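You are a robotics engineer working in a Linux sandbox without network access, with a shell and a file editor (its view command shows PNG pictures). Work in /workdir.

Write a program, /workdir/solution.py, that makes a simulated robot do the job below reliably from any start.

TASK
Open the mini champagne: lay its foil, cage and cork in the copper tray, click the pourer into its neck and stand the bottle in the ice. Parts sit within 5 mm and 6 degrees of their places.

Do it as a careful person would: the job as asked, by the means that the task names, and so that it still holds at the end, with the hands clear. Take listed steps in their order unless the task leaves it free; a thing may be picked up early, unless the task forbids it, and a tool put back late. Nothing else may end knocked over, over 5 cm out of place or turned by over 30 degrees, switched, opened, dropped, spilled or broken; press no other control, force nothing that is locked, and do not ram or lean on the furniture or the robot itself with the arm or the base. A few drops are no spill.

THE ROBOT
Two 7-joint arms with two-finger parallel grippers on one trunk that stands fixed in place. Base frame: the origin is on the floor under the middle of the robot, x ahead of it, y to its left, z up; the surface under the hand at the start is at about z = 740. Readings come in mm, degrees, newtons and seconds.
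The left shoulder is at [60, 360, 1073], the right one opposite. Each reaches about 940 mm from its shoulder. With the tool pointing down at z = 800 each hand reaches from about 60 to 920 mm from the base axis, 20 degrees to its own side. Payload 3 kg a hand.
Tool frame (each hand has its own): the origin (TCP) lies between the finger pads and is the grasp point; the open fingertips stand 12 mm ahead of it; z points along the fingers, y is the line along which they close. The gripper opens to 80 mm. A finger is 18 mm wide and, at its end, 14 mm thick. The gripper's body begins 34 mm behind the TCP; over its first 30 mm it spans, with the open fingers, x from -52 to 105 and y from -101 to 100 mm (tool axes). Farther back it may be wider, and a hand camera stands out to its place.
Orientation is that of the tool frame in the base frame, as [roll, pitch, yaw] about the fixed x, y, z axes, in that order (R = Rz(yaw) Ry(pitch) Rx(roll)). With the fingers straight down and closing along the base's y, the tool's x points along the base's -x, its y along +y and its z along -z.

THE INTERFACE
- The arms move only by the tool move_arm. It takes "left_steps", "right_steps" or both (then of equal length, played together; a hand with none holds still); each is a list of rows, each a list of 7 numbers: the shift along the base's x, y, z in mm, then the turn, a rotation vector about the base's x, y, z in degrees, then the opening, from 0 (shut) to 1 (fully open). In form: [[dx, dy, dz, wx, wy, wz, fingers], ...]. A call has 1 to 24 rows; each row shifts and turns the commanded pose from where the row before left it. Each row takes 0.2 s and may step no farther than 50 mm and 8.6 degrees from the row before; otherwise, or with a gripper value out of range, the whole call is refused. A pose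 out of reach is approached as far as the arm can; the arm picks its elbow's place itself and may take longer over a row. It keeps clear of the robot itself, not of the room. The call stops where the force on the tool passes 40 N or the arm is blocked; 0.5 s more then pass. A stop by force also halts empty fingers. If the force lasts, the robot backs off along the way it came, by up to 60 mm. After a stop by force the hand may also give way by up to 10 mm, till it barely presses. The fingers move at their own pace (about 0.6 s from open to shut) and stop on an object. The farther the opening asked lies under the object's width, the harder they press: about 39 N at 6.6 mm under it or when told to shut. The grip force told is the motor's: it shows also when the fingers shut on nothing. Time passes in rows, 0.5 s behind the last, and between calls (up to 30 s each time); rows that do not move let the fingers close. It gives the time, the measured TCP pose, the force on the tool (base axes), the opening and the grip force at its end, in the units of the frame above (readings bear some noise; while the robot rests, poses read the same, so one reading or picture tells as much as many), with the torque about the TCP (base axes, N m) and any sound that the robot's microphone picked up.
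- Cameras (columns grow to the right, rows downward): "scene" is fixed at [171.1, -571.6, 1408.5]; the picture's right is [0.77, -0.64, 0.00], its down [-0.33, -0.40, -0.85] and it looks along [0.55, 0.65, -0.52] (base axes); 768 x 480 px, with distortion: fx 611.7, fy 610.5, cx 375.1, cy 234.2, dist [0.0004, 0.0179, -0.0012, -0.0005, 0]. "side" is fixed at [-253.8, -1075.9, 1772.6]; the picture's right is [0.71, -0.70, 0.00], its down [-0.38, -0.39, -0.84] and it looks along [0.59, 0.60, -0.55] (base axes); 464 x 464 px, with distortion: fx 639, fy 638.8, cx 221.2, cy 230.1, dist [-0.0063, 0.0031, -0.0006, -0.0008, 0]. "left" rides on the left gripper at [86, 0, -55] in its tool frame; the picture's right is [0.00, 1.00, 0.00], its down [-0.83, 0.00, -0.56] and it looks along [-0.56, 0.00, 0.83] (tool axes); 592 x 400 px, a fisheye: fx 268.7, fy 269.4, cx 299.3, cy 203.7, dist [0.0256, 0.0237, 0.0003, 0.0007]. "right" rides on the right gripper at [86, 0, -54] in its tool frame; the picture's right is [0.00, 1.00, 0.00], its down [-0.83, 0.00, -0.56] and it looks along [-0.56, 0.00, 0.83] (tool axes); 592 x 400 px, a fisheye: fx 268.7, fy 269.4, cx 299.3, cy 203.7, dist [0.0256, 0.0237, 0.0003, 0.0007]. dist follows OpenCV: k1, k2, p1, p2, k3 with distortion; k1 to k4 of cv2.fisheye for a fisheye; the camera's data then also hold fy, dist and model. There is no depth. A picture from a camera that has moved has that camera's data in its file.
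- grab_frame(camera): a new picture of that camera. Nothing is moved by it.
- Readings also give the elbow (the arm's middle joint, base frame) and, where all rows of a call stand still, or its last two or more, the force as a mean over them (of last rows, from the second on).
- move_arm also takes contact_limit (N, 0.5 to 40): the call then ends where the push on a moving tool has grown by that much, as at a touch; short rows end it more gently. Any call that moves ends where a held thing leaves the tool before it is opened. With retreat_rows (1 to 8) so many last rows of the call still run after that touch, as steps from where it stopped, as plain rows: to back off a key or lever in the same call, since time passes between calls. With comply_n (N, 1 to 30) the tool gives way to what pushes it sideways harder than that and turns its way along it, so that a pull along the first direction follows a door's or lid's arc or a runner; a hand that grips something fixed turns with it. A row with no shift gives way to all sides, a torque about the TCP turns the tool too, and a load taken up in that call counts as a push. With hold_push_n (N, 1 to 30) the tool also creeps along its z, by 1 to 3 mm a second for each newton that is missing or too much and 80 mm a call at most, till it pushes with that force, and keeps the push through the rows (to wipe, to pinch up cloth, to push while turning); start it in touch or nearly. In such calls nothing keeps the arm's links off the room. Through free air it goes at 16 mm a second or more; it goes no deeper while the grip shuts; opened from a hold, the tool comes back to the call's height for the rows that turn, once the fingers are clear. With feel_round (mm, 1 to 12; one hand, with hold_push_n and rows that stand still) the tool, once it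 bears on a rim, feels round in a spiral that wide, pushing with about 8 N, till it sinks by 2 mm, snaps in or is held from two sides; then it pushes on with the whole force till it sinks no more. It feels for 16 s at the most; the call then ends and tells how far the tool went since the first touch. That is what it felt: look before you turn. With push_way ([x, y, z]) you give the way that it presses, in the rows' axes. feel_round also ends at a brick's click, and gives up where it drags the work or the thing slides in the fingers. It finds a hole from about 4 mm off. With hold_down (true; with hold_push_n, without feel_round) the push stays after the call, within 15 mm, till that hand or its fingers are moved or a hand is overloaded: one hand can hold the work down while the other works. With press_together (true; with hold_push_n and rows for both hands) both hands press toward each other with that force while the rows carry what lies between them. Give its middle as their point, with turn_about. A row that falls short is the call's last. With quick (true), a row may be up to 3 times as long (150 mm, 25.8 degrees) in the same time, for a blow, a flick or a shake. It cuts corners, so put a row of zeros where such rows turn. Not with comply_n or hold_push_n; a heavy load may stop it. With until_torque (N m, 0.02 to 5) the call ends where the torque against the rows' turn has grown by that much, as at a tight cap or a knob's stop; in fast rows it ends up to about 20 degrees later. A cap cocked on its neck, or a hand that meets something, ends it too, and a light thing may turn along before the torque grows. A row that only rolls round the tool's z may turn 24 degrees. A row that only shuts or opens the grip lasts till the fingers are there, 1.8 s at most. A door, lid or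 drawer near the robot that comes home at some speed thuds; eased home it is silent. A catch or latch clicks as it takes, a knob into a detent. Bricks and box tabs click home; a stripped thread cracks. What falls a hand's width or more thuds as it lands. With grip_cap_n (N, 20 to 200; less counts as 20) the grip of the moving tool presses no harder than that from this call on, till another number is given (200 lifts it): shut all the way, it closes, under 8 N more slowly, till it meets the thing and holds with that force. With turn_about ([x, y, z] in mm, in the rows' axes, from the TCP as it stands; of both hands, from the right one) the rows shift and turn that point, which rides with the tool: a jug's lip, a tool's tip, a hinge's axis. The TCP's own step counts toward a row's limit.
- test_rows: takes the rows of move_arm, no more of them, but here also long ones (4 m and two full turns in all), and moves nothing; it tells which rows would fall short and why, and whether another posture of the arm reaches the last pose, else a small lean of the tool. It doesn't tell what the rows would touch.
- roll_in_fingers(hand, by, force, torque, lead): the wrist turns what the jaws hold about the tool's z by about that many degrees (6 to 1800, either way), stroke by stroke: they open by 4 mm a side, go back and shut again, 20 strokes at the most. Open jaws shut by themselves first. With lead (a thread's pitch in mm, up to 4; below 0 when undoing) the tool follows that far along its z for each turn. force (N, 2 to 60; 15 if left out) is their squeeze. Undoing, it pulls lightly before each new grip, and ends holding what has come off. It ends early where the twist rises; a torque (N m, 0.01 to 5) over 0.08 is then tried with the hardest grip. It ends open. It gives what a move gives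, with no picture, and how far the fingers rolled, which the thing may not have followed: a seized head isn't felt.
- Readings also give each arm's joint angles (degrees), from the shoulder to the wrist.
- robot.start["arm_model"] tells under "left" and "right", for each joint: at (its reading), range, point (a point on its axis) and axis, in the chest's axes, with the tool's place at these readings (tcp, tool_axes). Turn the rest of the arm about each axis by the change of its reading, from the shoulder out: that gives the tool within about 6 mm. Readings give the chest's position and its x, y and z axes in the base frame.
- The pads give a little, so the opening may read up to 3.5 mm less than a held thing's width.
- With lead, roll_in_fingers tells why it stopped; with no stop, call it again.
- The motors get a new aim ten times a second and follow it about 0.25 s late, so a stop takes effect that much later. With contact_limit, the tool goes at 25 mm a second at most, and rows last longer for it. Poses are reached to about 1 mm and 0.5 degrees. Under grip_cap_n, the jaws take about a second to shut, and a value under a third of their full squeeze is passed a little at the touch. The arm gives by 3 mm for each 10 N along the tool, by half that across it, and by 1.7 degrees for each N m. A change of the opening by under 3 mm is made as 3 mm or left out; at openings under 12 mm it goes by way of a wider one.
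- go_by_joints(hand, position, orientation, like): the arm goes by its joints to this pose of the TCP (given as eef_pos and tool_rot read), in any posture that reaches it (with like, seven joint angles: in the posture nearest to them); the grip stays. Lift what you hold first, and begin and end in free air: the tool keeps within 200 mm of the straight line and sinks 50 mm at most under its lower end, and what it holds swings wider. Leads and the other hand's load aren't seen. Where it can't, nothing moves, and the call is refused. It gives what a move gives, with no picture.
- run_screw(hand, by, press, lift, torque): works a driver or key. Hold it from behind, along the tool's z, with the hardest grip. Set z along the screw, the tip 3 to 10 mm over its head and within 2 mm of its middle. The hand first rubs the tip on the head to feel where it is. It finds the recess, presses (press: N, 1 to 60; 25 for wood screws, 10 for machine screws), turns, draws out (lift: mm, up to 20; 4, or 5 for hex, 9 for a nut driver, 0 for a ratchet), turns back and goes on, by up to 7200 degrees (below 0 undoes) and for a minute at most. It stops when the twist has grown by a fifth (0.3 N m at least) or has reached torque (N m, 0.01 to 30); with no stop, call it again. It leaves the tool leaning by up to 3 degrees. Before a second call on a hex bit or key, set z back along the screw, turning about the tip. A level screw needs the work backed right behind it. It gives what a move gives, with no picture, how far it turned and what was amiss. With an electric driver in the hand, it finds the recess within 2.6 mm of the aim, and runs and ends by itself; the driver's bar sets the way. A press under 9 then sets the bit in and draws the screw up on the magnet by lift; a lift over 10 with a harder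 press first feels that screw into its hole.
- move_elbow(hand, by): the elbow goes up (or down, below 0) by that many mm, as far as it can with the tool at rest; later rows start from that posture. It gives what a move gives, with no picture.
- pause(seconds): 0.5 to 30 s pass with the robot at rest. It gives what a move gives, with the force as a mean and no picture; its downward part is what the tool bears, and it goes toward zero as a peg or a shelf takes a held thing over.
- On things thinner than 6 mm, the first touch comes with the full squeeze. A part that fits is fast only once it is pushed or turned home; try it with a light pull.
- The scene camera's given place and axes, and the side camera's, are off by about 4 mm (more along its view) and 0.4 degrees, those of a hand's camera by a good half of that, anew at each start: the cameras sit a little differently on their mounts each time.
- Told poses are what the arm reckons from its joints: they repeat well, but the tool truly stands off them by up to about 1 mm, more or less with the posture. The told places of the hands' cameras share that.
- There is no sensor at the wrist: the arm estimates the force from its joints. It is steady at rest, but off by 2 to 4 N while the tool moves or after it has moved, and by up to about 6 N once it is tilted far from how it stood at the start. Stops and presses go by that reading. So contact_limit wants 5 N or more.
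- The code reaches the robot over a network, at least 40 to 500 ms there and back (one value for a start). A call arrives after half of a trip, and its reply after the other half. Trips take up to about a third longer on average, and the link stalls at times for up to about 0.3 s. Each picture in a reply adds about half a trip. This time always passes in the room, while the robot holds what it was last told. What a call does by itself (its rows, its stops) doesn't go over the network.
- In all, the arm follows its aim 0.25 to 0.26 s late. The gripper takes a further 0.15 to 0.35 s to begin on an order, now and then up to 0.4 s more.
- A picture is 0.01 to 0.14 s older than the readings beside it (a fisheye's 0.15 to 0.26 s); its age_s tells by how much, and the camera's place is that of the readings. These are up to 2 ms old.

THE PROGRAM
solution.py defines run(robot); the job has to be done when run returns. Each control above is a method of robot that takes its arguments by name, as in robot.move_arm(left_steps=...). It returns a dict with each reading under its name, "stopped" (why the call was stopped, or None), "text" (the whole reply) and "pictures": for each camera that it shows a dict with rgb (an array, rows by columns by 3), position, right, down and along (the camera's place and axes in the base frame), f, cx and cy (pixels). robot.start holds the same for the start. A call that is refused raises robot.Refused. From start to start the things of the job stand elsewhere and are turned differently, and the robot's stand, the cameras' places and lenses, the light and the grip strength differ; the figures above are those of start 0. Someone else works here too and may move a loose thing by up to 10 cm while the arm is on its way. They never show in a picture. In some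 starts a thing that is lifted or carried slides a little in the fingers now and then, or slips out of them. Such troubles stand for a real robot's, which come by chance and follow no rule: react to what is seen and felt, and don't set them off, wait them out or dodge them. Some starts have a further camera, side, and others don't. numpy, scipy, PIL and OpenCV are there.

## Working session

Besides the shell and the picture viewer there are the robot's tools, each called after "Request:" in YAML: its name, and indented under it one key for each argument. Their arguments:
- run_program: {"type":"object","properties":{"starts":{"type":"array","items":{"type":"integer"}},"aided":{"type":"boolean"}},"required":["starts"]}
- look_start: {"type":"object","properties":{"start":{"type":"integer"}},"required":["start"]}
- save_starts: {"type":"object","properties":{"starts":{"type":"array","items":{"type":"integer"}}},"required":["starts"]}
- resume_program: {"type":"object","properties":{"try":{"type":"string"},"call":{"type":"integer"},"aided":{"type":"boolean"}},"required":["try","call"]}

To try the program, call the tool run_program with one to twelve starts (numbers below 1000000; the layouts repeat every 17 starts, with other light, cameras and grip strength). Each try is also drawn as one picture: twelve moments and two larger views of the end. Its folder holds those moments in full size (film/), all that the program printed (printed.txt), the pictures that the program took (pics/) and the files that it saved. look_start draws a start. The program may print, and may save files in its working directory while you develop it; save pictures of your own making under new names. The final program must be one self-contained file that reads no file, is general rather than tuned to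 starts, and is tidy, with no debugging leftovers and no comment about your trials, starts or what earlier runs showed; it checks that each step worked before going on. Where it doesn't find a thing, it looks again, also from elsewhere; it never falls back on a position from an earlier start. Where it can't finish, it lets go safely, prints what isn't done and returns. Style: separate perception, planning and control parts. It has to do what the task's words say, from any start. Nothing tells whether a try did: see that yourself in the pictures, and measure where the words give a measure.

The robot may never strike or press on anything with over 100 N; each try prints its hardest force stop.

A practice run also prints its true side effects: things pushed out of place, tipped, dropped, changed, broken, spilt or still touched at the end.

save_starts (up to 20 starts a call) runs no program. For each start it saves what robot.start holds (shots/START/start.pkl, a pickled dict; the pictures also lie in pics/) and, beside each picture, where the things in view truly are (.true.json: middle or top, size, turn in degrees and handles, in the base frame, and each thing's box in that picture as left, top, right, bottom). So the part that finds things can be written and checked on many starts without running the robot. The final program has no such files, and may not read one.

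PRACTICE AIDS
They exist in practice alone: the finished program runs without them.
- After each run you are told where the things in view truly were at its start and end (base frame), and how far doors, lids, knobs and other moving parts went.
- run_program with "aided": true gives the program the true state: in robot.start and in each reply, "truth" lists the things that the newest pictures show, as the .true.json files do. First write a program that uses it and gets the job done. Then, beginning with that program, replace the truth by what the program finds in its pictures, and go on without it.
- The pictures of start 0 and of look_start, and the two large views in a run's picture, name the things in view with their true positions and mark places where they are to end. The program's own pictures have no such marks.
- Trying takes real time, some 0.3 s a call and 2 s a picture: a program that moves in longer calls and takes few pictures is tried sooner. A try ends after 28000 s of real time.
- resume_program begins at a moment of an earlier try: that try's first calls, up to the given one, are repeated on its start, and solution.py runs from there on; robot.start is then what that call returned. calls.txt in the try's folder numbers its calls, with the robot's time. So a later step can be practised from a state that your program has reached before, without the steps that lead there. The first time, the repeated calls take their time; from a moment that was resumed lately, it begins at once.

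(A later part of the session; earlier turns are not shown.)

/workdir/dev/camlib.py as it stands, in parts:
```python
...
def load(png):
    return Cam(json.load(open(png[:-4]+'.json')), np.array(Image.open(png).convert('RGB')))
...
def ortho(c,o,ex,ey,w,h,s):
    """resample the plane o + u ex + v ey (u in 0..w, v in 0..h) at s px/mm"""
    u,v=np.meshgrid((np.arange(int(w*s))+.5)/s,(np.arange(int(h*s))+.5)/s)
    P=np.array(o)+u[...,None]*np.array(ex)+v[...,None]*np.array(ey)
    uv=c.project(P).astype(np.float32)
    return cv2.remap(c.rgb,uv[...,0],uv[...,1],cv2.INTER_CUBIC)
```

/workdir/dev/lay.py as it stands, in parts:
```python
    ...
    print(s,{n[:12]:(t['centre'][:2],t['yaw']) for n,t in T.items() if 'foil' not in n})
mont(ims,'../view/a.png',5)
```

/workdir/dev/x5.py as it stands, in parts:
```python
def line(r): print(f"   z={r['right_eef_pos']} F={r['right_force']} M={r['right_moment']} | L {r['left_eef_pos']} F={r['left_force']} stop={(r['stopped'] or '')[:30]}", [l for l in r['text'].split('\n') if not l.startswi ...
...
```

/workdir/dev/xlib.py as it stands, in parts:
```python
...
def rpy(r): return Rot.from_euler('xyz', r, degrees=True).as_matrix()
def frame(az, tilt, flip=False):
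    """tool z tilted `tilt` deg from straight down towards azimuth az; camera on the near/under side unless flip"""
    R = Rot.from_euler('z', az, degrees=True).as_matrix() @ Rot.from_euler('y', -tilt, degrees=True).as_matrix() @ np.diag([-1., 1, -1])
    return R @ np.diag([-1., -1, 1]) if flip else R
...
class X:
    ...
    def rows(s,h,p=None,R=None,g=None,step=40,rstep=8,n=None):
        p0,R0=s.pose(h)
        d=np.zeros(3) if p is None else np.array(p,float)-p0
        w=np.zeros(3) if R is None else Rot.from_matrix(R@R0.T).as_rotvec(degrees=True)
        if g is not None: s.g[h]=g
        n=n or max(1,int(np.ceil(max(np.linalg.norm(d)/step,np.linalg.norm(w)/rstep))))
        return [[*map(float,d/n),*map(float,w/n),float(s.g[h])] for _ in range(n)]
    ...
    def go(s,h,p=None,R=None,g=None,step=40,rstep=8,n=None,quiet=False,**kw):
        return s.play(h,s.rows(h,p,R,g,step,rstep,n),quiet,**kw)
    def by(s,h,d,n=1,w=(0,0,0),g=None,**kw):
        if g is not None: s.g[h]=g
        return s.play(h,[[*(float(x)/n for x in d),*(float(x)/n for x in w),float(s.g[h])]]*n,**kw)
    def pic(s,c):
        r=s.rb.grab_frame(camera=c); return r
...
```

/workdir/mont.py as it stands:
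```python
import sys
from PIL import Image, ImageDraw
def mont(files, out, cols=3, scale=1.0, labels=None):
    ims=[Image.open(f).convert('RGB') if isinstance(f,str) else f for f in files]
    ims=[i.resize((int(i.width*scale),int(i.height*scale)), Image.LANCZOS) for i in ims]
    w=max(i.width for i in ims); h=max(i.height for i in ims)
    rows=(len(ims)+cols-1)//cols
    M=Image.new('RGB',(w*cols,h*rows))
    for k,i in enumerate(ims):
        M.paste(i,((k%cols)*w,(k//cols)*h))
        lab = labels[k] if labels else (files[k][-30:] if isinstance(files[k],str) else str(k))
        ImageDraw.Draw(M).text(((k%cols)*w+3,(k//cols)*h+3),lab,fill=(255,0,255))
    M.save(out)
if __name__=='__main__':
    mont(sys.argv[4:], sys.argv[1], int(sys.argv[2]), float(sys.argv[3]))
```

View /workdir/view/a.png

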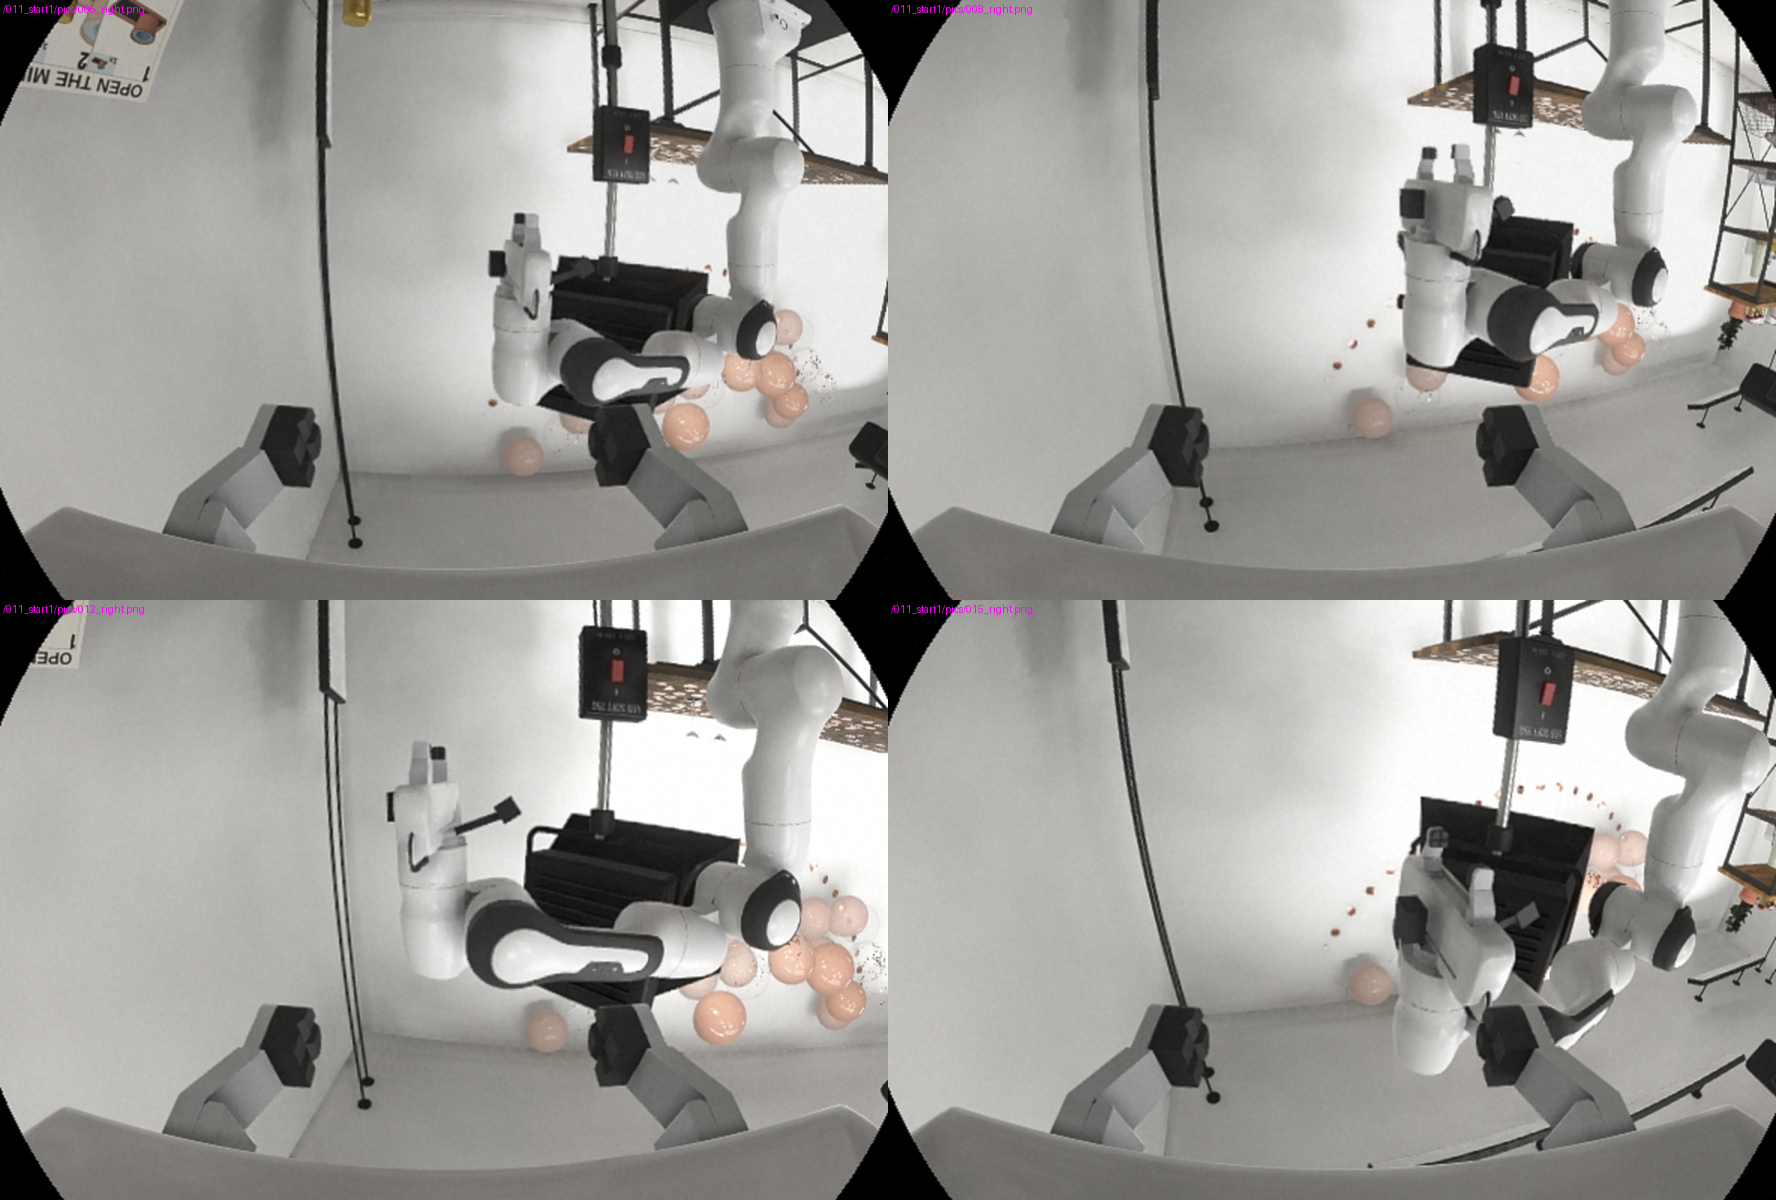

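```bash
cd /workdir; cat > dev/x8.py <<'E'
def run(robot):
    x=X(robot)
    x.go('right',[617,-130,1150],frame(80,56),quiet=True)
    x.go('left',[640,60,1050],frame(-10,0),quiet=True)
    for az,g in ((-10,1),(-55,.4),(-100,.4),(35,.4),(80,.4)):
        x.go('left',[640,60,1050],frame(az,0),g=g,quiet=True); x.by('left',(0,0,0),n=3); x.pic('right')
    x.go('left',[620,250,1100],frame(-10,0),quiet=True)
    x.go('right',[617,-130,1050],frame(0,0),g=.4,quiet=True)
    T={t['name']:t for t in robot.start['truth']}['chiller tray']
    a=np.radians(T['yaw']); c=np.array(T['centre'][:2])-55*np.array([np.cos(a),np.sin(a)])
    for az,ss in ((90,(12,18,24,30,36,42,48,54,60)),(-90,(12,18,24,30,40,50,60,70,80,90,100,110))):
        for s in ss:
            p=[c[0],c[1]-62-s]
            x.go('right',[*p,870],frame(az,0),quiet=True)
            x.go('right',[*p,830],quiet=True)
            r=x.go('right',[*p,766],step=4,quiet=True,contact_limit=5)
            print('PROBE',az,s,r['right_eef_pos'],'depth',836-r['right_eef_pos'][2],r['stopped'] is not None)
            x.go('right',[*p,870],quiet=True)
E
cat dev/xlib.py dev/x8.py > solution.py
```

```text
(no output)
```

Request:
run_program:
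  starts: [3]
  aided: true

```text
start 3: the program ran to its end; ended at 174 s after 108 calls; force stops 3, the hardest at 43 N; side effects: mini tray is still touched; picture: runs/014_start3/film.png
truly, at the start (base frame, mm): chiller tray middle [751.0, -59.0, 788.0], turned -176.0 degrees; mini champagne bottle middle [621.0, 134.0, 835.0], turned -165.0 degrees; gold foil middle [621.0, 134.0, 932.0], turned -165.0 degrees; copper pourer middle [585.0, -40.0, 777.0], turned -90.0 degrees
truly, at the end (base frame, mm): chiller tray middle [751.0, -59.0, 788.0], turned -176.0 degrees; mini champagne bottle middle [621.0, 134.0, 835.0], turned -165.0 degrees; gold foil middle [621.0, 134.0, 932.0], turned -165.0 degrees; copper pourer middle [585.0, -40.0, 777.0], turned -90.0 degrees; bottle leaflet middle [1028.0, -11.0, 873.0], turned -85.0 degrees; flute foot middle [840.0, -555.0, 756.0], turned -90.0 degrees
 [805.8, -147.4, 791.3] depth 44.700000000000045 True
t=73.0 stop=stopped in row 12 (right hand): the force on the tool changed by as much as was asked; the commanded pose now lies on the row's line, as far along as the tool got
   r p=[805.9, -153.3, 791.2] r=[-179.9, -0.1, -90.2] F=[-0.5, 0.1, 0.7] M=[-0.18, -0.17, -0.11] w=32.0 g=0.1 q=[9.3, 64.0, 10.5, 59.7, -11.4, 57.1, -69.7]
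PROBE 90 36 [805.9, -153.3, 791.2] depth 44.799999999999955 True
t=80.2 stop=stopped in row 12 (right hand): the force on the tool passed its limit at 40 N (the readings are from after the stop); the commanded pose is now the measured one
   r p=[805.4, -159.5, 791.2] r=[179.7, 0.2, -89.7] F=[0.8, -0.6, 2.4] M=[0.18, 0.08, -0.02] w=32.0 g=0.0 q=[8.5, 63.7, 10.8, 60.4, -11.3, 57.1, -70.8]
PROBE 90 42 [805.4, -159.5, 791.2] depth 44.799999999999955 True
t=87.6 stop=stopped in row 12 (right hand): the force on the tool changed by as much as was asked; the commanded pose now lies on the row's line, as far along as the tool got
   r p=[806.5, -165.1, 791.1] r=[-179.9, 0.0, -90.1] F=[-0.9, -0.7, 1.5] M=[0.05, -0.16, 0.07] w=32.0 g=0.0 q=[8.1, 63.3, 10.7, 61.1, -11.5, 56.5, -70.5]
PROBE 90 48 [806.5, -165.1, 791.1] depth 44.89999999999998 True
PROBE 90 54 [805.4, -171.3, 765.8] depth 70.20000000000005 False
PROBE 90 60 [806.1, -177.5, 764.5] depth 71.5 False
t=114.2 stop=stopped in row 2 (right hand): the force on the tool passed its limit at 43 N (the readings are from after the stop); the commanded pose is now the measured one
   r p=[807.7, -130.5, 847.8] r=[-179.2, -1.0, 67.6] F=[-0.2, -3.0, 5.4] M=[0.49, -0.06, -0.04] w=32.0 g=0.1 q=[-14.2, 85.9, 79.3, 52.9, -79.1, 83.6, -210.0]
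PROBE -90 12 [807.7, -130.5, 847.8] depth -11.799999999999955 True
PROBE -90 18 [807.7, -130.5, 847.8] depth -11.799999999999955 False
PROBE -90 24 [807.7, -130.5, 847.8] depth -11.799999999999955 False
PROBE -90 30 [807.7, -130.5, 847.8] depth -11.799999999999955 False
PROBE -90 40 [807.7, -130.5, 847.8] depth -11.799999999999955 False
PROBE -90 50 [807.7, -130.5, 847.8] depth -11.799999999999955 False
PROBE -90 60 [807.7, -130.5, 847.8] depth -11.799999999999955 False
PROBE -90 70 [807.7, -130.4, 847.8] depth -11.799999999999955 False
PROBE -90 80 [807.7, -130.4, 847.8] depth -11.799999999999955 False
PROBE -90 90 [807.7, -130.4, 847.8] depth -11.799999999999955 False
PROBE -90 100 [807.8, -130.4, 847.8] depth -11.799999999999955 False
PROBE -90 110 [807.8, -130.4, 847.8] depth -11.799999999999955 False
```

```bash
cd /workdir; grep PROBE runs/014_start3/printed.txt | head -9; head -12 runs/014_start3/printed.txt | cut -c1-250; python3 mont.py view/a.png 3 1.1 runs/014_start3/pics/0[0-9][1-9]_right.png runs/014_start3/pics/0[1-9]0_right.png
```

```text
PROBE 90 12 [806.3, -129.6, 802.3] depth 33.700000000000045 True
PROBE 90 18 [806.2, -135.2, 784.3] depth 51.700000000000045 True
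PROBE 90 24 [806.9, -142.1, 791.1] depth 44.89999999999998 True
PROBE 90 30 [805.8, -147.4, 791.3] depth 44.700000000000045 True
PROBE 90 36 [805.9, -153.3, 791.2] depth 44.799999999999955 True
PROBE 90 42 [805.4, -159.5, 791.2] depth 44.799999999999955 True
PROBE 90 48 [806.5, -165.1, 791.1] depth 44.89999999999998 True
PROBE 90 54 [805.4, -171.3, 765.8] depth 70.20000000000005 False
PROBE 90 60 [806.1, -177.5, 764.5] depth 71.5 False
t=8.2 stop=None
   l p=[639.5, 60.3, 1050.1] r=[-180.0, 0.1, 169.7] F=[-1.0, -0.7, 0.8] M=[0.09, -0.15, -0.14] w=79.9 g=0.0 q=[15.8, 19.5, 13.2, 95.9, -4.8, 65.0, 20.1]
t=12.6 stop=None
   l p=[640.2, 60.0, 1050.2] r=[180.0, 0.0, 125.1] F=[0.8, 0.1, -0.4] M=[-0.08, 0.08, 0.01] w=31.4 g=0.1 q=[11.2, 20.2, 18.5, 95.5, -6.9, 65.4, -23.3]
t=17.0 stop=None
   l p=[640.2, 60.1, 1049.8] r=[-180.0, -0.1, 80.0] F=[0.9, 0.3, -0.8] M=[0.0, 0.09, -0.08] w=31.4 g=0.0 q=[6.5, 20.9, 24.1, 95.5, -9.3, 65.6, -66.9]
t=23.8 stop=None
   l p=[640.5, 60.3, 1049.4] r=[-179.9, 0.0, -145.1] F=[0.0, -0.8, -0.2] M=[0.17, 0.02, -0.11] w=31.4 g=0.1 q=[20.9, 19.4, 7.3, 95.8, -2.6, 64.9, 63.9]
t=28.2 stop=None
   l p=[640.4, 60.2, 1050.4] r=[-179.9, 0.0, -100.2] F=[0.6, 0.0, 1.0] M=[0.13, 0.14, -0.03] w=31.4 g=0.1 q=[25.6, 19.2, 2.0, 95.7, -0.8, 65.0, 107.6]
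t=43.2 stop=stopped in row 9 (right hand): the force on the tool changed by as much as was asked; the commanded pose now lies on the row's line, as far along as the tool got
   r p=[806.3, -129.6, 802.3] r=[179.8, -0.2, -89.7] F=[0.2, -0.8, 2.4] M=[0.01, 0.11, 0.1] w=32.0 g=0.2 q=[11.5, 65.4, 10.3, 55.4, -11.0, 60.3, -68.9]
```

View /workdir/view/a.png

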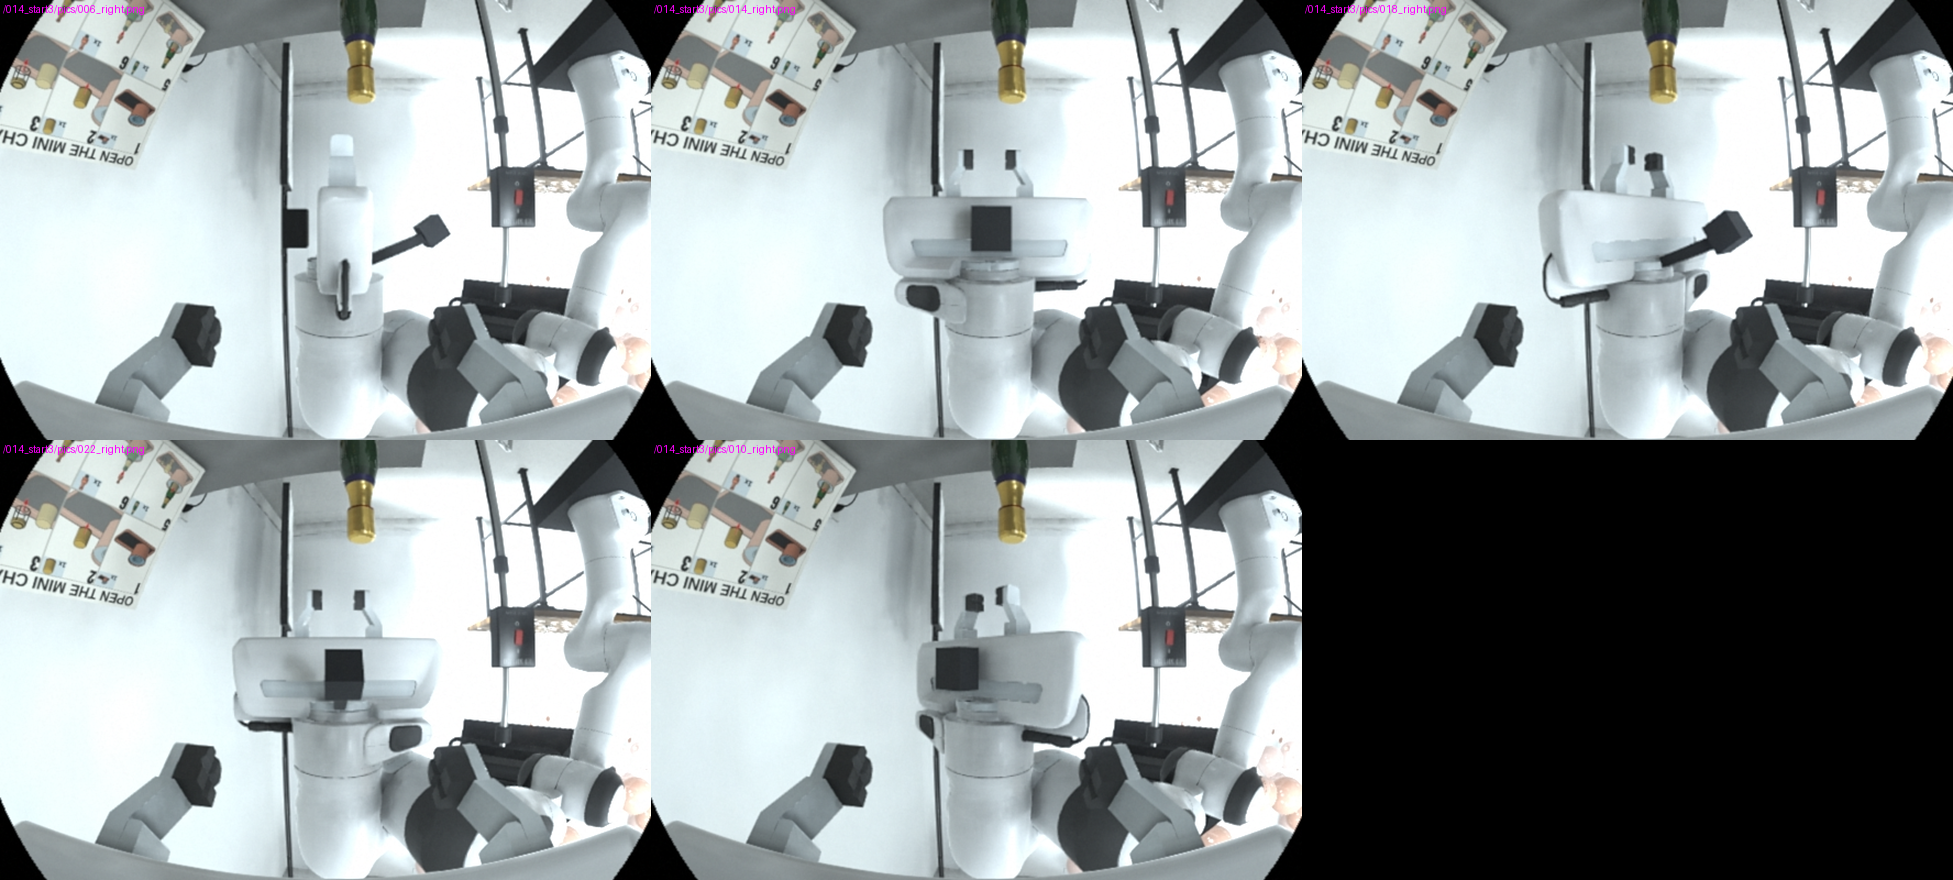

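```bash
cd /workdir/dev; cat > hand.py <<'E'
from camlib import *
import sys; sys.path.insert(0,'..'); from mont import mont
from xlib import rpy
ims=[]
def grid(im,s,u0,v0):
    im=im.copy()
    for u in range(-140,141,20):
        x=int((u-u0)*s); cv2.line(im,(x,0),(x,im.shape[0]),(255,0,0) if u==0 else (0,200,255),1); cv2.putText(im,str(u),(x+1,10),0,.35,(255,0,0))
    for v in range(-220,21,20):
        y=int((v-v0)*s); cv2.line(im,(0,y),(im.shape[1],y),(255,0,0) if v==0 else (0,200,255),1); cv2.putText(im,str(v),(0,y-1),0,.35,(255,0,0))
    return Image.fromarray(im)
s=3
for f,p,r,ax,off in (('006',[639.5,60.3,1050.1],[-180,.1,169.7],0,0),('014',[640.2,60.1,1049.8],[-180,-.1,80],1,-18),('014',[640.2,60.1,1049.8],[-180,-.1,80],1,-52),('022',[640.4,60.2,1050.4],[-179.9,0,-100.2],1,100)):
    c=load(f'../runs/014_start3/pics/{f}_right.png'); R=rpy(r)
    o=np.array(p)-140*R[:,ax]-230*R[:,2]+off*R[:,1-ax]
    ims.append(grid(ortho(c,o,R[:,ax],R[:,2],280,250,s),s,-140,-230))
mont(ims,'../view/a.png',2)
E
python3 hand.py
```

```text
(no output)
```

View /workdir/view/a.png

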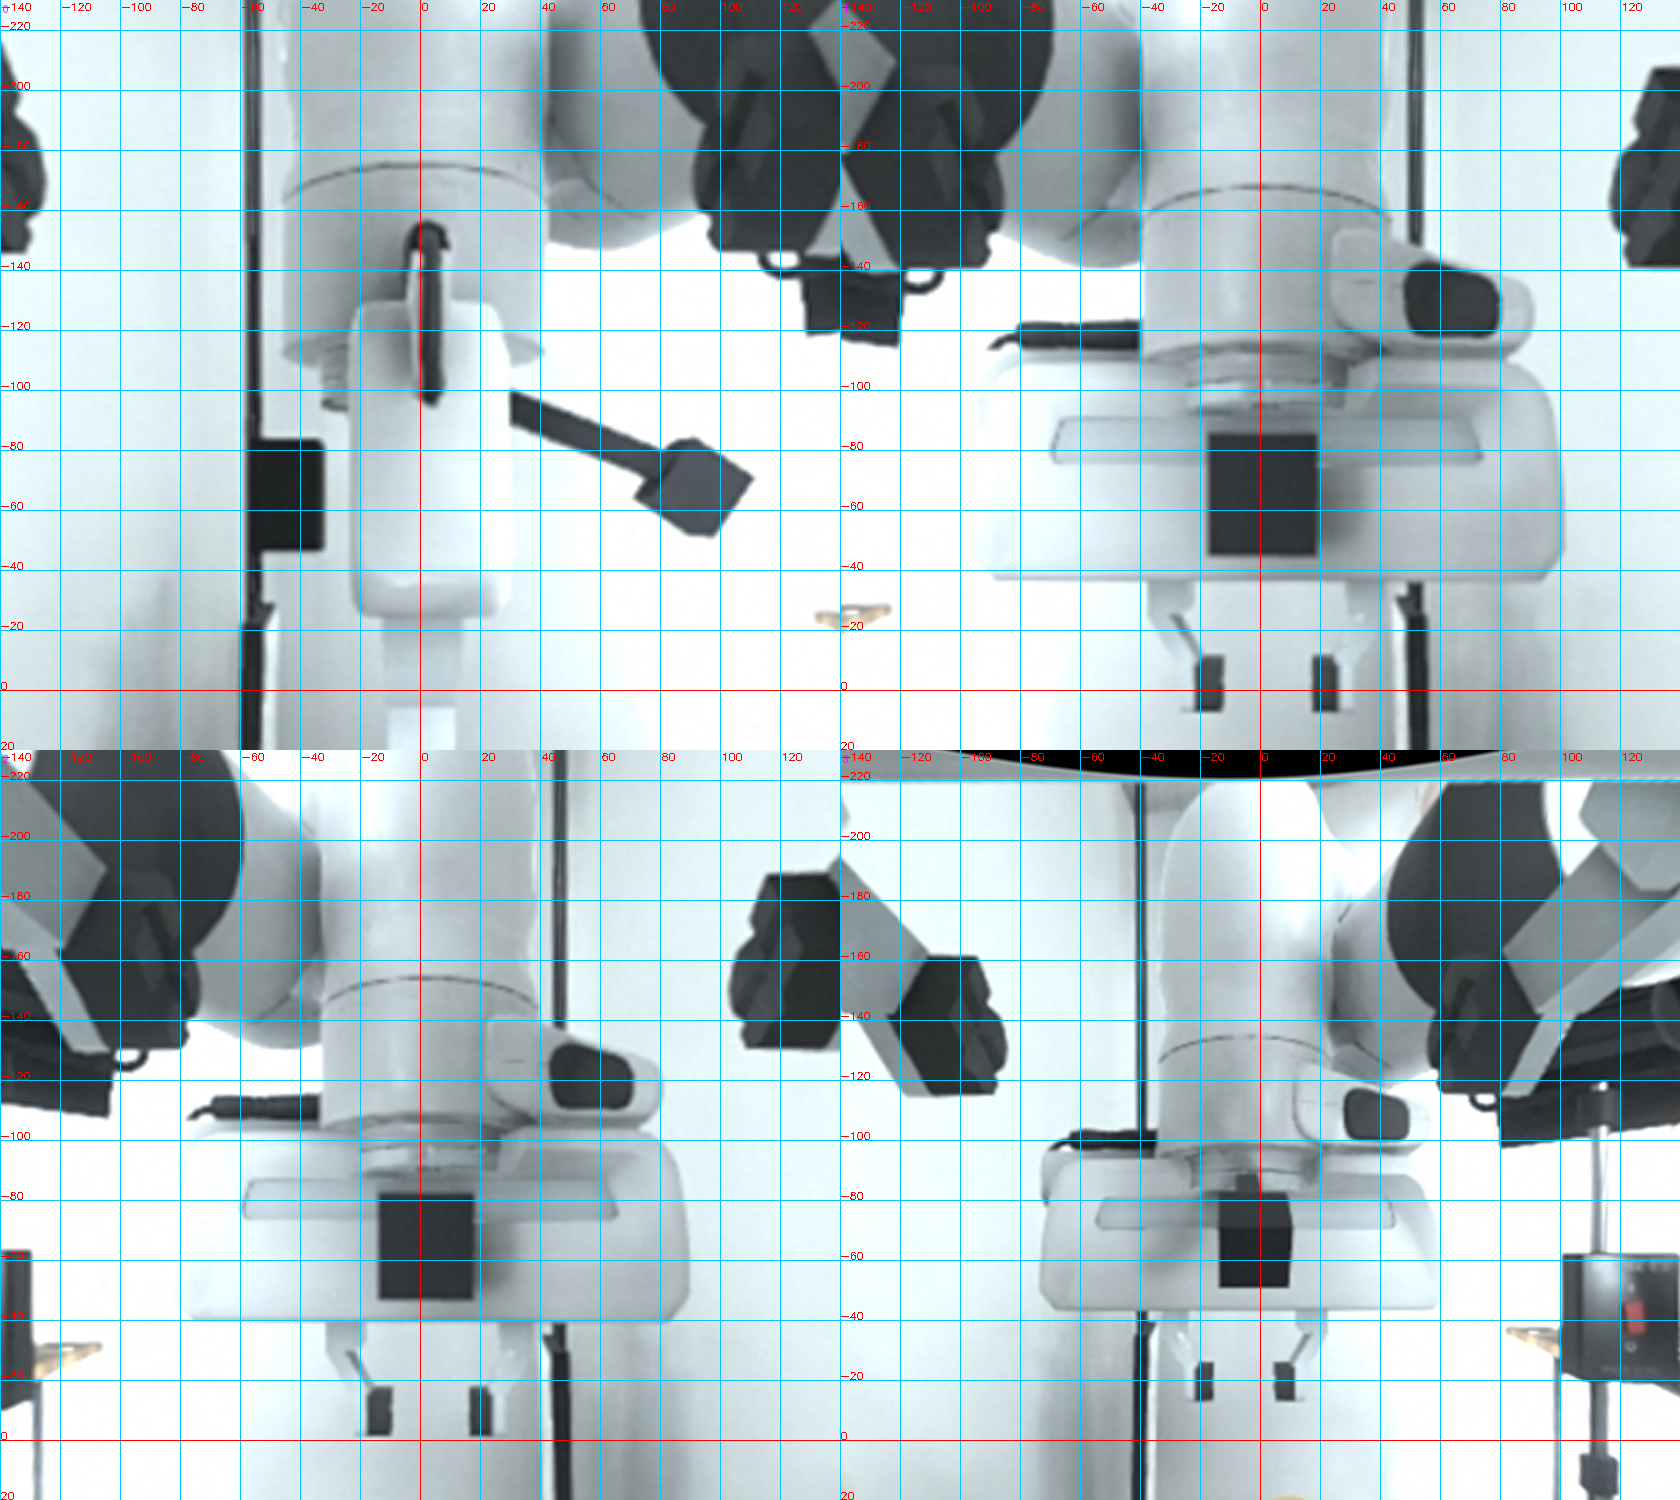

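```bash
cd /workdir
cat dev/x2.py dev/x3.py dev/x4.py
```

```text
def torpy(R): return [float(v) for v in Rot.from_matrix(R).as_euler('xyz',degrees=True)]
def run(robot):
    x=X(robot)
    b=np.array([604,144,0.])
    RL=frame(-60,90,True); z=RL[:,2]
    p=b+[0,0,1020]-120*z
    x.r=robot.go_by_joints(hand='left',position=[float(v) for v in p],orientation=torpy(RL),like=[-15,20,25,124,105,68,12])
    print(x.r['text'])
    x.pic('left')
    x.go('left',b+[0,0,940]-120*z,RL); x.by('left',(0,0,0),quiet=True); x.pic('left')
    x.go('left',b+[0,0,825]-90*z,RL); x.by('left',(0,0,0),quiet=True); x.pic('left')
    x.go('left',b+[0,0,825]-3*z,RL,step=15); x.by('left',(0,0,0)); x.pic('left')
    x.by('left',(0,0,0),g=0); x.by('left',(0,0,0),n=3); x.truth(x.pic('left'))
    RR=frame(30,0)
    x.go('right',b+[0,0,1050],RR); x.by('right',(0,0,0),quiet=True); x.pic('right')
    x.go('right',b+[0,0,938],RR,g=0.7,step=15); x.by('right',(0,0,0)); x.pic('right'); x.pic('left'); x.pic('scene')
    x.by('right',(0,0,0),g=0,grip_cap_n=20); x.by('right',(0,0,0),n=3); x.pic('right')
    for i in range(14):
        r=x.by('right',(0,0,2),n=1,quiet=True); print(short(r))
    r=x.by('right',(0,0,50),n=3); print(r['text']); x.truth(x.pic('right')); x.pic('left')
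def torpy(R): return [float(v) for v in Rot.from_matrix(R).as_euler('xyz',degrees=True)]
def tray(u,v):
    a=np.radians(-51); return np.array([766+u*np.cos(a)-v*np.sin(a),-83+u*np.sin(a)+v*np.cos(a),0])
def line(r): print(f"   z={r['right_eef_pos']} F={r['right_force']} w={r['right_width']} g={r['right_grip_force']} | L {r['left_eef_pos']} F={r['left_force']} stop={r['stopped']}", [l for l in r['text'].split('\n') if not l.startswith(('left','right','chest','time'))])
def run(robot):
    x=X(robot); x.g={'left':0,'right':0}
    b=np.array([604,144.7,0.])
    RR=frame(30,0)
    def put(p,z,g):
        x.go('right',p+[0,0,1015],RR,quiet=True); x.go('right',p+[0,0,z+15],RR,quiet=True); x.pic('right')
        line(x.by('right',(0,0,-25),n=10,contact_limit=5,quiet=True)); line(x.by('right',(0,0,0),n=2,quiet=True))
        x.by('right',(0,0,0),g=g,quiet=True); x.by('right',(0,0,60),n=3,quiet=True); x.truth(x.pic('right'))
        x.go('right',p+[0,0,1015],RR,quiet=True)
    put(tray(100,-40),772,0.7)
    x.go('right',b+[0,0,1015],RR,quiet=True); x.go('right',b+[0,0,975],RR,quiet=True);x.pic('right')
    x.go('right',b+[0,0,943],RR,step=15,quiet=True); x.pic('right')
    line(x.by('right',(0,0,0),g=0,grip_cap_n=20,quiet=True)); x.pic('right')
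    for i in range(10): line(x.by('right',(0,0,2),quiet=True))
    line(x.by('right',(0,0,50),n=3,quiet=True)); x.truth(x.pic('right'))
    put(tray(100,10),772,0.6)
    x.go('right',b+[0,0,1015],RR,quiet=True); x.go('right',b+[0,0,975],RR,quiet=True);x.pic('right')
    x.go('right',b+[0,0,943],RR,step=15,quiet=True); x.pic('right')
    line(x.by('right',(0,0,0),g=0,grip_cap_n=200,quiet=True)); x.pic('right')
    for i in range(12): line(x.by('right',(0,0,2),quiet=True))
    line(x.by('right',(0,0,50),n=3,quiet=True)); x.truth(x.pic('right'))
def torpy(R): return [float(v) for v in Rot.from_matrix(R).as_euler('xyz',degrees=True)]
def line(r): print(f"   z={r['right_eef_pos']} F={r['right_force']} w={r['right_width']} g={r['right_grip_force']} | L {r['left_eef_pos']} F={r['left_force']} stop={r['stopped']}", [l for l in r['text'].split('\n') if not l.startswith(('left','right','chest','time','stops'))])
def run(robot):
    x=X(robot); x.g={'left':0,'right':0}
    b=np.array([604,145.5,0.]); pr=np.array([585,-40,0.])
    RR=frame(30,0); RL=frame(-60,90,True); z=RL[:,2]
    def pic(c): x.by('right',(0,0,0),quiet=True); return x.pic(c)
    x.by('left',(0,0,0),g=1,quiet=True); x.go('left',b+[0,0,825]-60*z,RL,quiet=True); x.go('left',b+[0,0,900]-70*z,RL,quiet=True)
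    x.go('right',b+[0,0,990],RR,quiet=True)
    pic('left')
    x.go('left',b+[0,0,950]-70*z,RL,quiet=True); pic('left')
    x.go('left',b+[0,0,830]-130*z,RL,quiet=True); pic('left')
    x.go('right',[600,-200,1000],frame(0,0),quiet=True); x.go('right',[600,-200,775],quiet=True); x.by('right',(0,0,0),g=.8,quiet=True)
    x.go('right',[600,-200,900],quiet=True); x.go('right',pr+[0,0,870],frame(0,0),quiet=True); pic('right')
    x.go('right',pr+[0,0,781],step=15,quiet=True); pic('right')
    line(x.by('right',(0,0,0),g=0,quiet=True)); pic('right')
    for i in range(4): line(x.by('right',(0,0,2),quiet=True))
    line(x.by('right',(0,0,60),n=4,quiet=True)); x.truth(pic('right'))
    x.go('right',pr+[0,0,1020],RR,quiet=True); x.go('right',b+[0,0,1000],RR,quiet=True)
    x.go('left',b+[0,0,920]-50*z,RL,quiet=True); pic('left'); x.truth(pic('right'))
    x.go('left',b+[0,0,825]-60*z,RL,quiet=True); x.go('left',b+[0,0,825]-2*z,RL,step=15,quiet=True); line(x.by('left',(0,0,0),g=0,quiet=True))
    x.go('right',b+[0,0,972],RR,quiet=True); x.truth(pic('right'))
```

```bash
cd /workdir; cat > dev/x9.py <<'E'
def torpy(R): return [float(v) for v in Rot.from_matrix(R).as_euler('xyz',degrees=True)]
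def line(r,t=''): print(f"{t} z={r['right_eef_pos']} F={r['right_force']} w={r['right_width']} g={r['right_grip_force']} stop={r['stopped']}", [l for l in r['text'].split('\n') if l.startswith('heard')])
def run(robot):
    x=X(robot)
    def go(*a,**k): return x.go('right',*a,quiet=True,**k)
    def by(*a,**k): return x.by('right',*a,quiet=True,**k)
    def tr(n):
        r=x.pic('right')
        for t in r['truth']:
            if n in t['name']: print('   T',t)
    b=np.array([604,144,0.]); pr=np.array([585,-40,0.])
    RL=frame(-60,90,True); z=RL[:,2]
    x.r=robot.go_by_joints(hand='left',position=[float(v) for v in b+[0,0,1020]-120*z],orientation=torpy(RL),like=[-15,20,25,124,105,68,12])
    x.go('left',b+[0,0,825]-90*z,RL,quiet=True); x.go('left',b+[0,0,825],RL,step=15,quiet=True); x.by('left',(0,0,0),g=0,quiet=True)
    RR=frame(30,0)
    for zz,dy,fz in ((947,-250,36),(944,-310,29)):
        go(b+[0,0,1020],RR,g=.65); go(b+[0,0,zz],step=15); line(by((0,0,0),g=0,grip_cap_n=20),'grip')
        line(by((0,0,24),n=8)); by((0,0,50),n=3)
        go([700+dy/3,dy-80,1020]); go([700+dy/3,dy-80,740+fz+12]); line(by((0,0,-14),n=10,contact_limit=5),'down'); by((0,0,0),g=.65); by((0,0,80),n=3); tr('o' if dy==-250 else 'cage')
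        go([700+dy/3,dy-80,1020])
    psi=100
    RA=frame(psi,45); d=np.array([np.cos(np.radians(psi)),np.sin(np.radians(psi)),0])
    go(b+[0,0,1020],RA,g=.55); go(b+[0,0,939]+4*d,step=15); line(by((0,0,0),g=0,grip_cap_n=200),'cork'); tr('cork')
    line(by((0,0,24),n=8)); by((0,0,50),n=3); tr('cork')
    s=np.array([600,-190,0.])
    go(s+[0,0,1000]); go(s+[0,0,900],frame(psi,-45)); go(s+[0,0,769]); line(by((0,0,-14),n=10,contact_limit=5),'down'); tr('cork')
    by((0,0,0),g=.45); tr('cork'); by((0,0,60),n=4); tr('cork')
    go(s+[0,0,820],frame(psi,30)); r=x.pic('right'); c=[t for t in r['truth'] if 'cork' in t['name']][0]; print(c)
    c=np.array(c['centre']); go(c-14*d+[0,0,5],step=10); line(by((0,0,0),g=0),'shank'); tr('cork')
    by((0,0,60),n=3); go(s+[0,0,820],frame(psi,-60)); tr('cork'); go(s+[0,0,783]); line(by((0,0,-14),n=10,contact_limit=5),'down'); by((0,0,0),g=.45); by((0,0,60),n=4); tr('cork')
    go(s+[0,0,900],frame(0,0)); go(pr+[0,0,900],g=.6); go(pr+[0,0,781],step=15); line(by((0,0,0),g=0),'pourer'); by((0,0,60),n=4); go(pr+[0,0,1010]); go(b+[0,0,1010]); go(b+[0,0,975]); 
    line(by((0,0,-20),n=10,contact_limit=8),'in'); line(by((0,0,-12),n=8),'push'); line(by((0,0,5),n=2)); by((0,0,0),g=.6); by((0,0,80),n=3); tr('pourer')
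    x.by('left',(0,0,0),g=1,quiet=True); x.go('left',b+[0,0,825]-90*z,RL,quiet=True); x.go('left',b+[0,0,1020]-120*z,RL,quiet=True)
    go(b+[0,-50,1030],frame(50,60),g=.8); go(b+[0,0,916]-80*frame(50,60)[:,2]); tr('bottle'); go(b+[0,0,916],step=15); line(by((0,0,0),n=3),'neck'); line(by((0,0,0),g=0)); line(by((0,0,20),n=4)); line(by((0,0,0),n=3),'hang'); tr('bottle')
    ice=np.array([766-55*np.cos(np.radians(-51)),-83-55*np.sin(np.radians(-51)),0])
    by((0,0,92),n=4); go(ice+[0,0,1028],frame(30,60),step=25); tr('bottle'); go(ice+[0,0,960],step=10,contact_limit=6); line(x.r); line(by((0,0,-48),n=24,contact_limit=6),'ice'); by((0,0,0),g=.8); tr('')
    go(np.array(x.r['right_eef_pos'])-90*frame(30,60)[:,2]); tr(''); go([680,-60,1080],frame(0,0)); tr('')
E
cat dev/xlib.py dev/x9.py > solution.py
```

```text
(no output)
```

Request:
run_program:
  starts: [2]
  aided: true

```text
start 2: the program ran to its end; ended at 142 s after 94 calls; force stops 0; side effects: mini foil broken; picture: runs/015_start2/film.png
truly, at the start (base frame, mm): chiller tray middle [766.0, -83.0, 788.0], turned -51.0 degrees; mini champagne bottle middle [604.0, 144.0, 835.0], turned 37.0 degrees; gold foil middle [604.0, 144.0, 932.0], turned 37.0 degrees; copper pourer middle [585.0, -40.0, 777.0], turned -90.0 degrees
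truly, at the end (base frame, mm): chiller tray middle [766.0, -83.0, 788.0], turned -51.0 degrees; mini champagne bottle middle [732.0, -41.0, 851.0], turned 17.0 degrees; gold foil middle [618.0, -337.0, 759.0], turned 38.0 degrees; wire cage middle [597.0, -390.0, 757.0], turned 38.0 degrees; small cork middle [599.0, -199.0, 752.0], turned 12.0 degrees; copper pourer middle [732.0, -41.0, 963.0], turned -111.0 degrees
on the tool changed by as much as was asked; the commanded pose now lies on the row's line, as far along as the tool got []
   T {'name': 'chiller tray', 'centre': [766.0, -83.0, 788.0], 'size': [260.0, 150.0, 96.0], 'yaw': -51.0, 'tilt': 0, 'foot_top_z': [740.0, 836.0]}
   T {'name': 'mini champagne bottle', 'centre': [732.0, -41.0, 851.0], 'size': [56.0, 56.0, 190.0], 'yaw': 17.0, 'tilt': 0, 'foot_top_z': [756.0, 946.0]}
   T {'name': 'gold foil', 'centre': [618.0, -337.0, 759.0], 'size': [36.0, 36.0, 42.0], 'yaw': 38.0, 'tilt': 1, 'foot_top_z': [738.0, 780.0]}
   T {'name': 'copper pourer', 'centre': [732.0, -41.0, 963.0], 'size': [27.0, 27.0, 68.0], 'yaw': -111.0, 'tilt': 0, 'foot_top_z': [929.0, 997.0]}
   T {'name': 'bottle leaflet', 'centre': [1059.0, -43.0, 873.0], 'size': [420.0, 193.0, 265.0], 'yaw': -92.0, 'tilt': 0, 'foot_top_z': [740.0, 1005.0]}
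   T {'name': 'chiller tray', 'centre': [766.0, -83.0, 788.0], 'size': [260.0, 150.0, 96.0], 'yaw': -51.0, 'tilt': 0, 'foot_top_z': [740.0, 836.0]}
   T {'name': 'mini champagne bottle', 'centre': [732.0, -41.0, 851.0], 'size': [56.0, 56.0, 190.0], 'yaw': 17.0, 'tilt': 0, 'foot_top_z': [756.0, 946.0]}
   T {'name': 'gold foil', 'centre': [618.0, -337.0, 759.0], 'size': [36.0, 36.0, 42.0], 'yaw': 38.0, 'tilt': 1, 'foot_top_z': [738.0, 780.0]}
   T {'name': 'copper pourer', 'centre': [732.0, -41.0, 963.0], 'size': [27.0, 27.0, 68.0], 'yaw': -111.0, 'tilt': 0, 'foot_top_z': [929.0, 997.0]}
   T {'name': 'bottle leaflet', 'centre': [1059.0, -43.0, 873.0], 'size': [420.0, 193.0, 265.0], 'yaw': -92.0, 'tilt': 0, 'foot_top_z': [740.0, 1005.0]}
   T {'name': 'chiller tray', 'centre': [766.0, -83.0, 788.0], 'size': [260.0, 150.0, 96.0], 'yaw': -51.0, 'tilt': 0, 'foot_top_z': [740.0, 836.0]}
   T {'name': 'mini champagne bottle', 'centre': [732.0, -41.0, 851.0], 'size': [56.0, 56.0, 190.0], 'yaw': 17.0, 'tilt': 0, 'foot_top_z': [756.0, 946.0]}
   T {'name': 'gold foil', 'centre': [618.0, -337.0, 759.0], 'size': [36.0, 36.0, 42.0], 'yaw': 38.0, 'tilt': 1, 'foot_top_z': [738.0, 780.0]}
   T {'name': 'wire cage', 'centre': [597.0, -390.0, 757.0], 'size': [33.0, 31.0, 35.0], 'yaw': 38.0, 'tilt': 0, 'foot_top_z': [740.0, 775.0]}
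   T {'name': 'small cork', 'centre': [599.0, -199.0, 752.0], 'size': [26.0, 26.0, 34.0], 'yaw': 12.0, 'tilt': 90, 'foot_top_z': [737.0, 768.0]}
   T {'name': 'copper pourer', 'centre': [732.0, -41.0, 963.0], 'size': [27.0, 27.0, 68.0], 'yaw': -111.0, 'tilt': 0, 'foot_top_z': [929.0, 997.0]}
```

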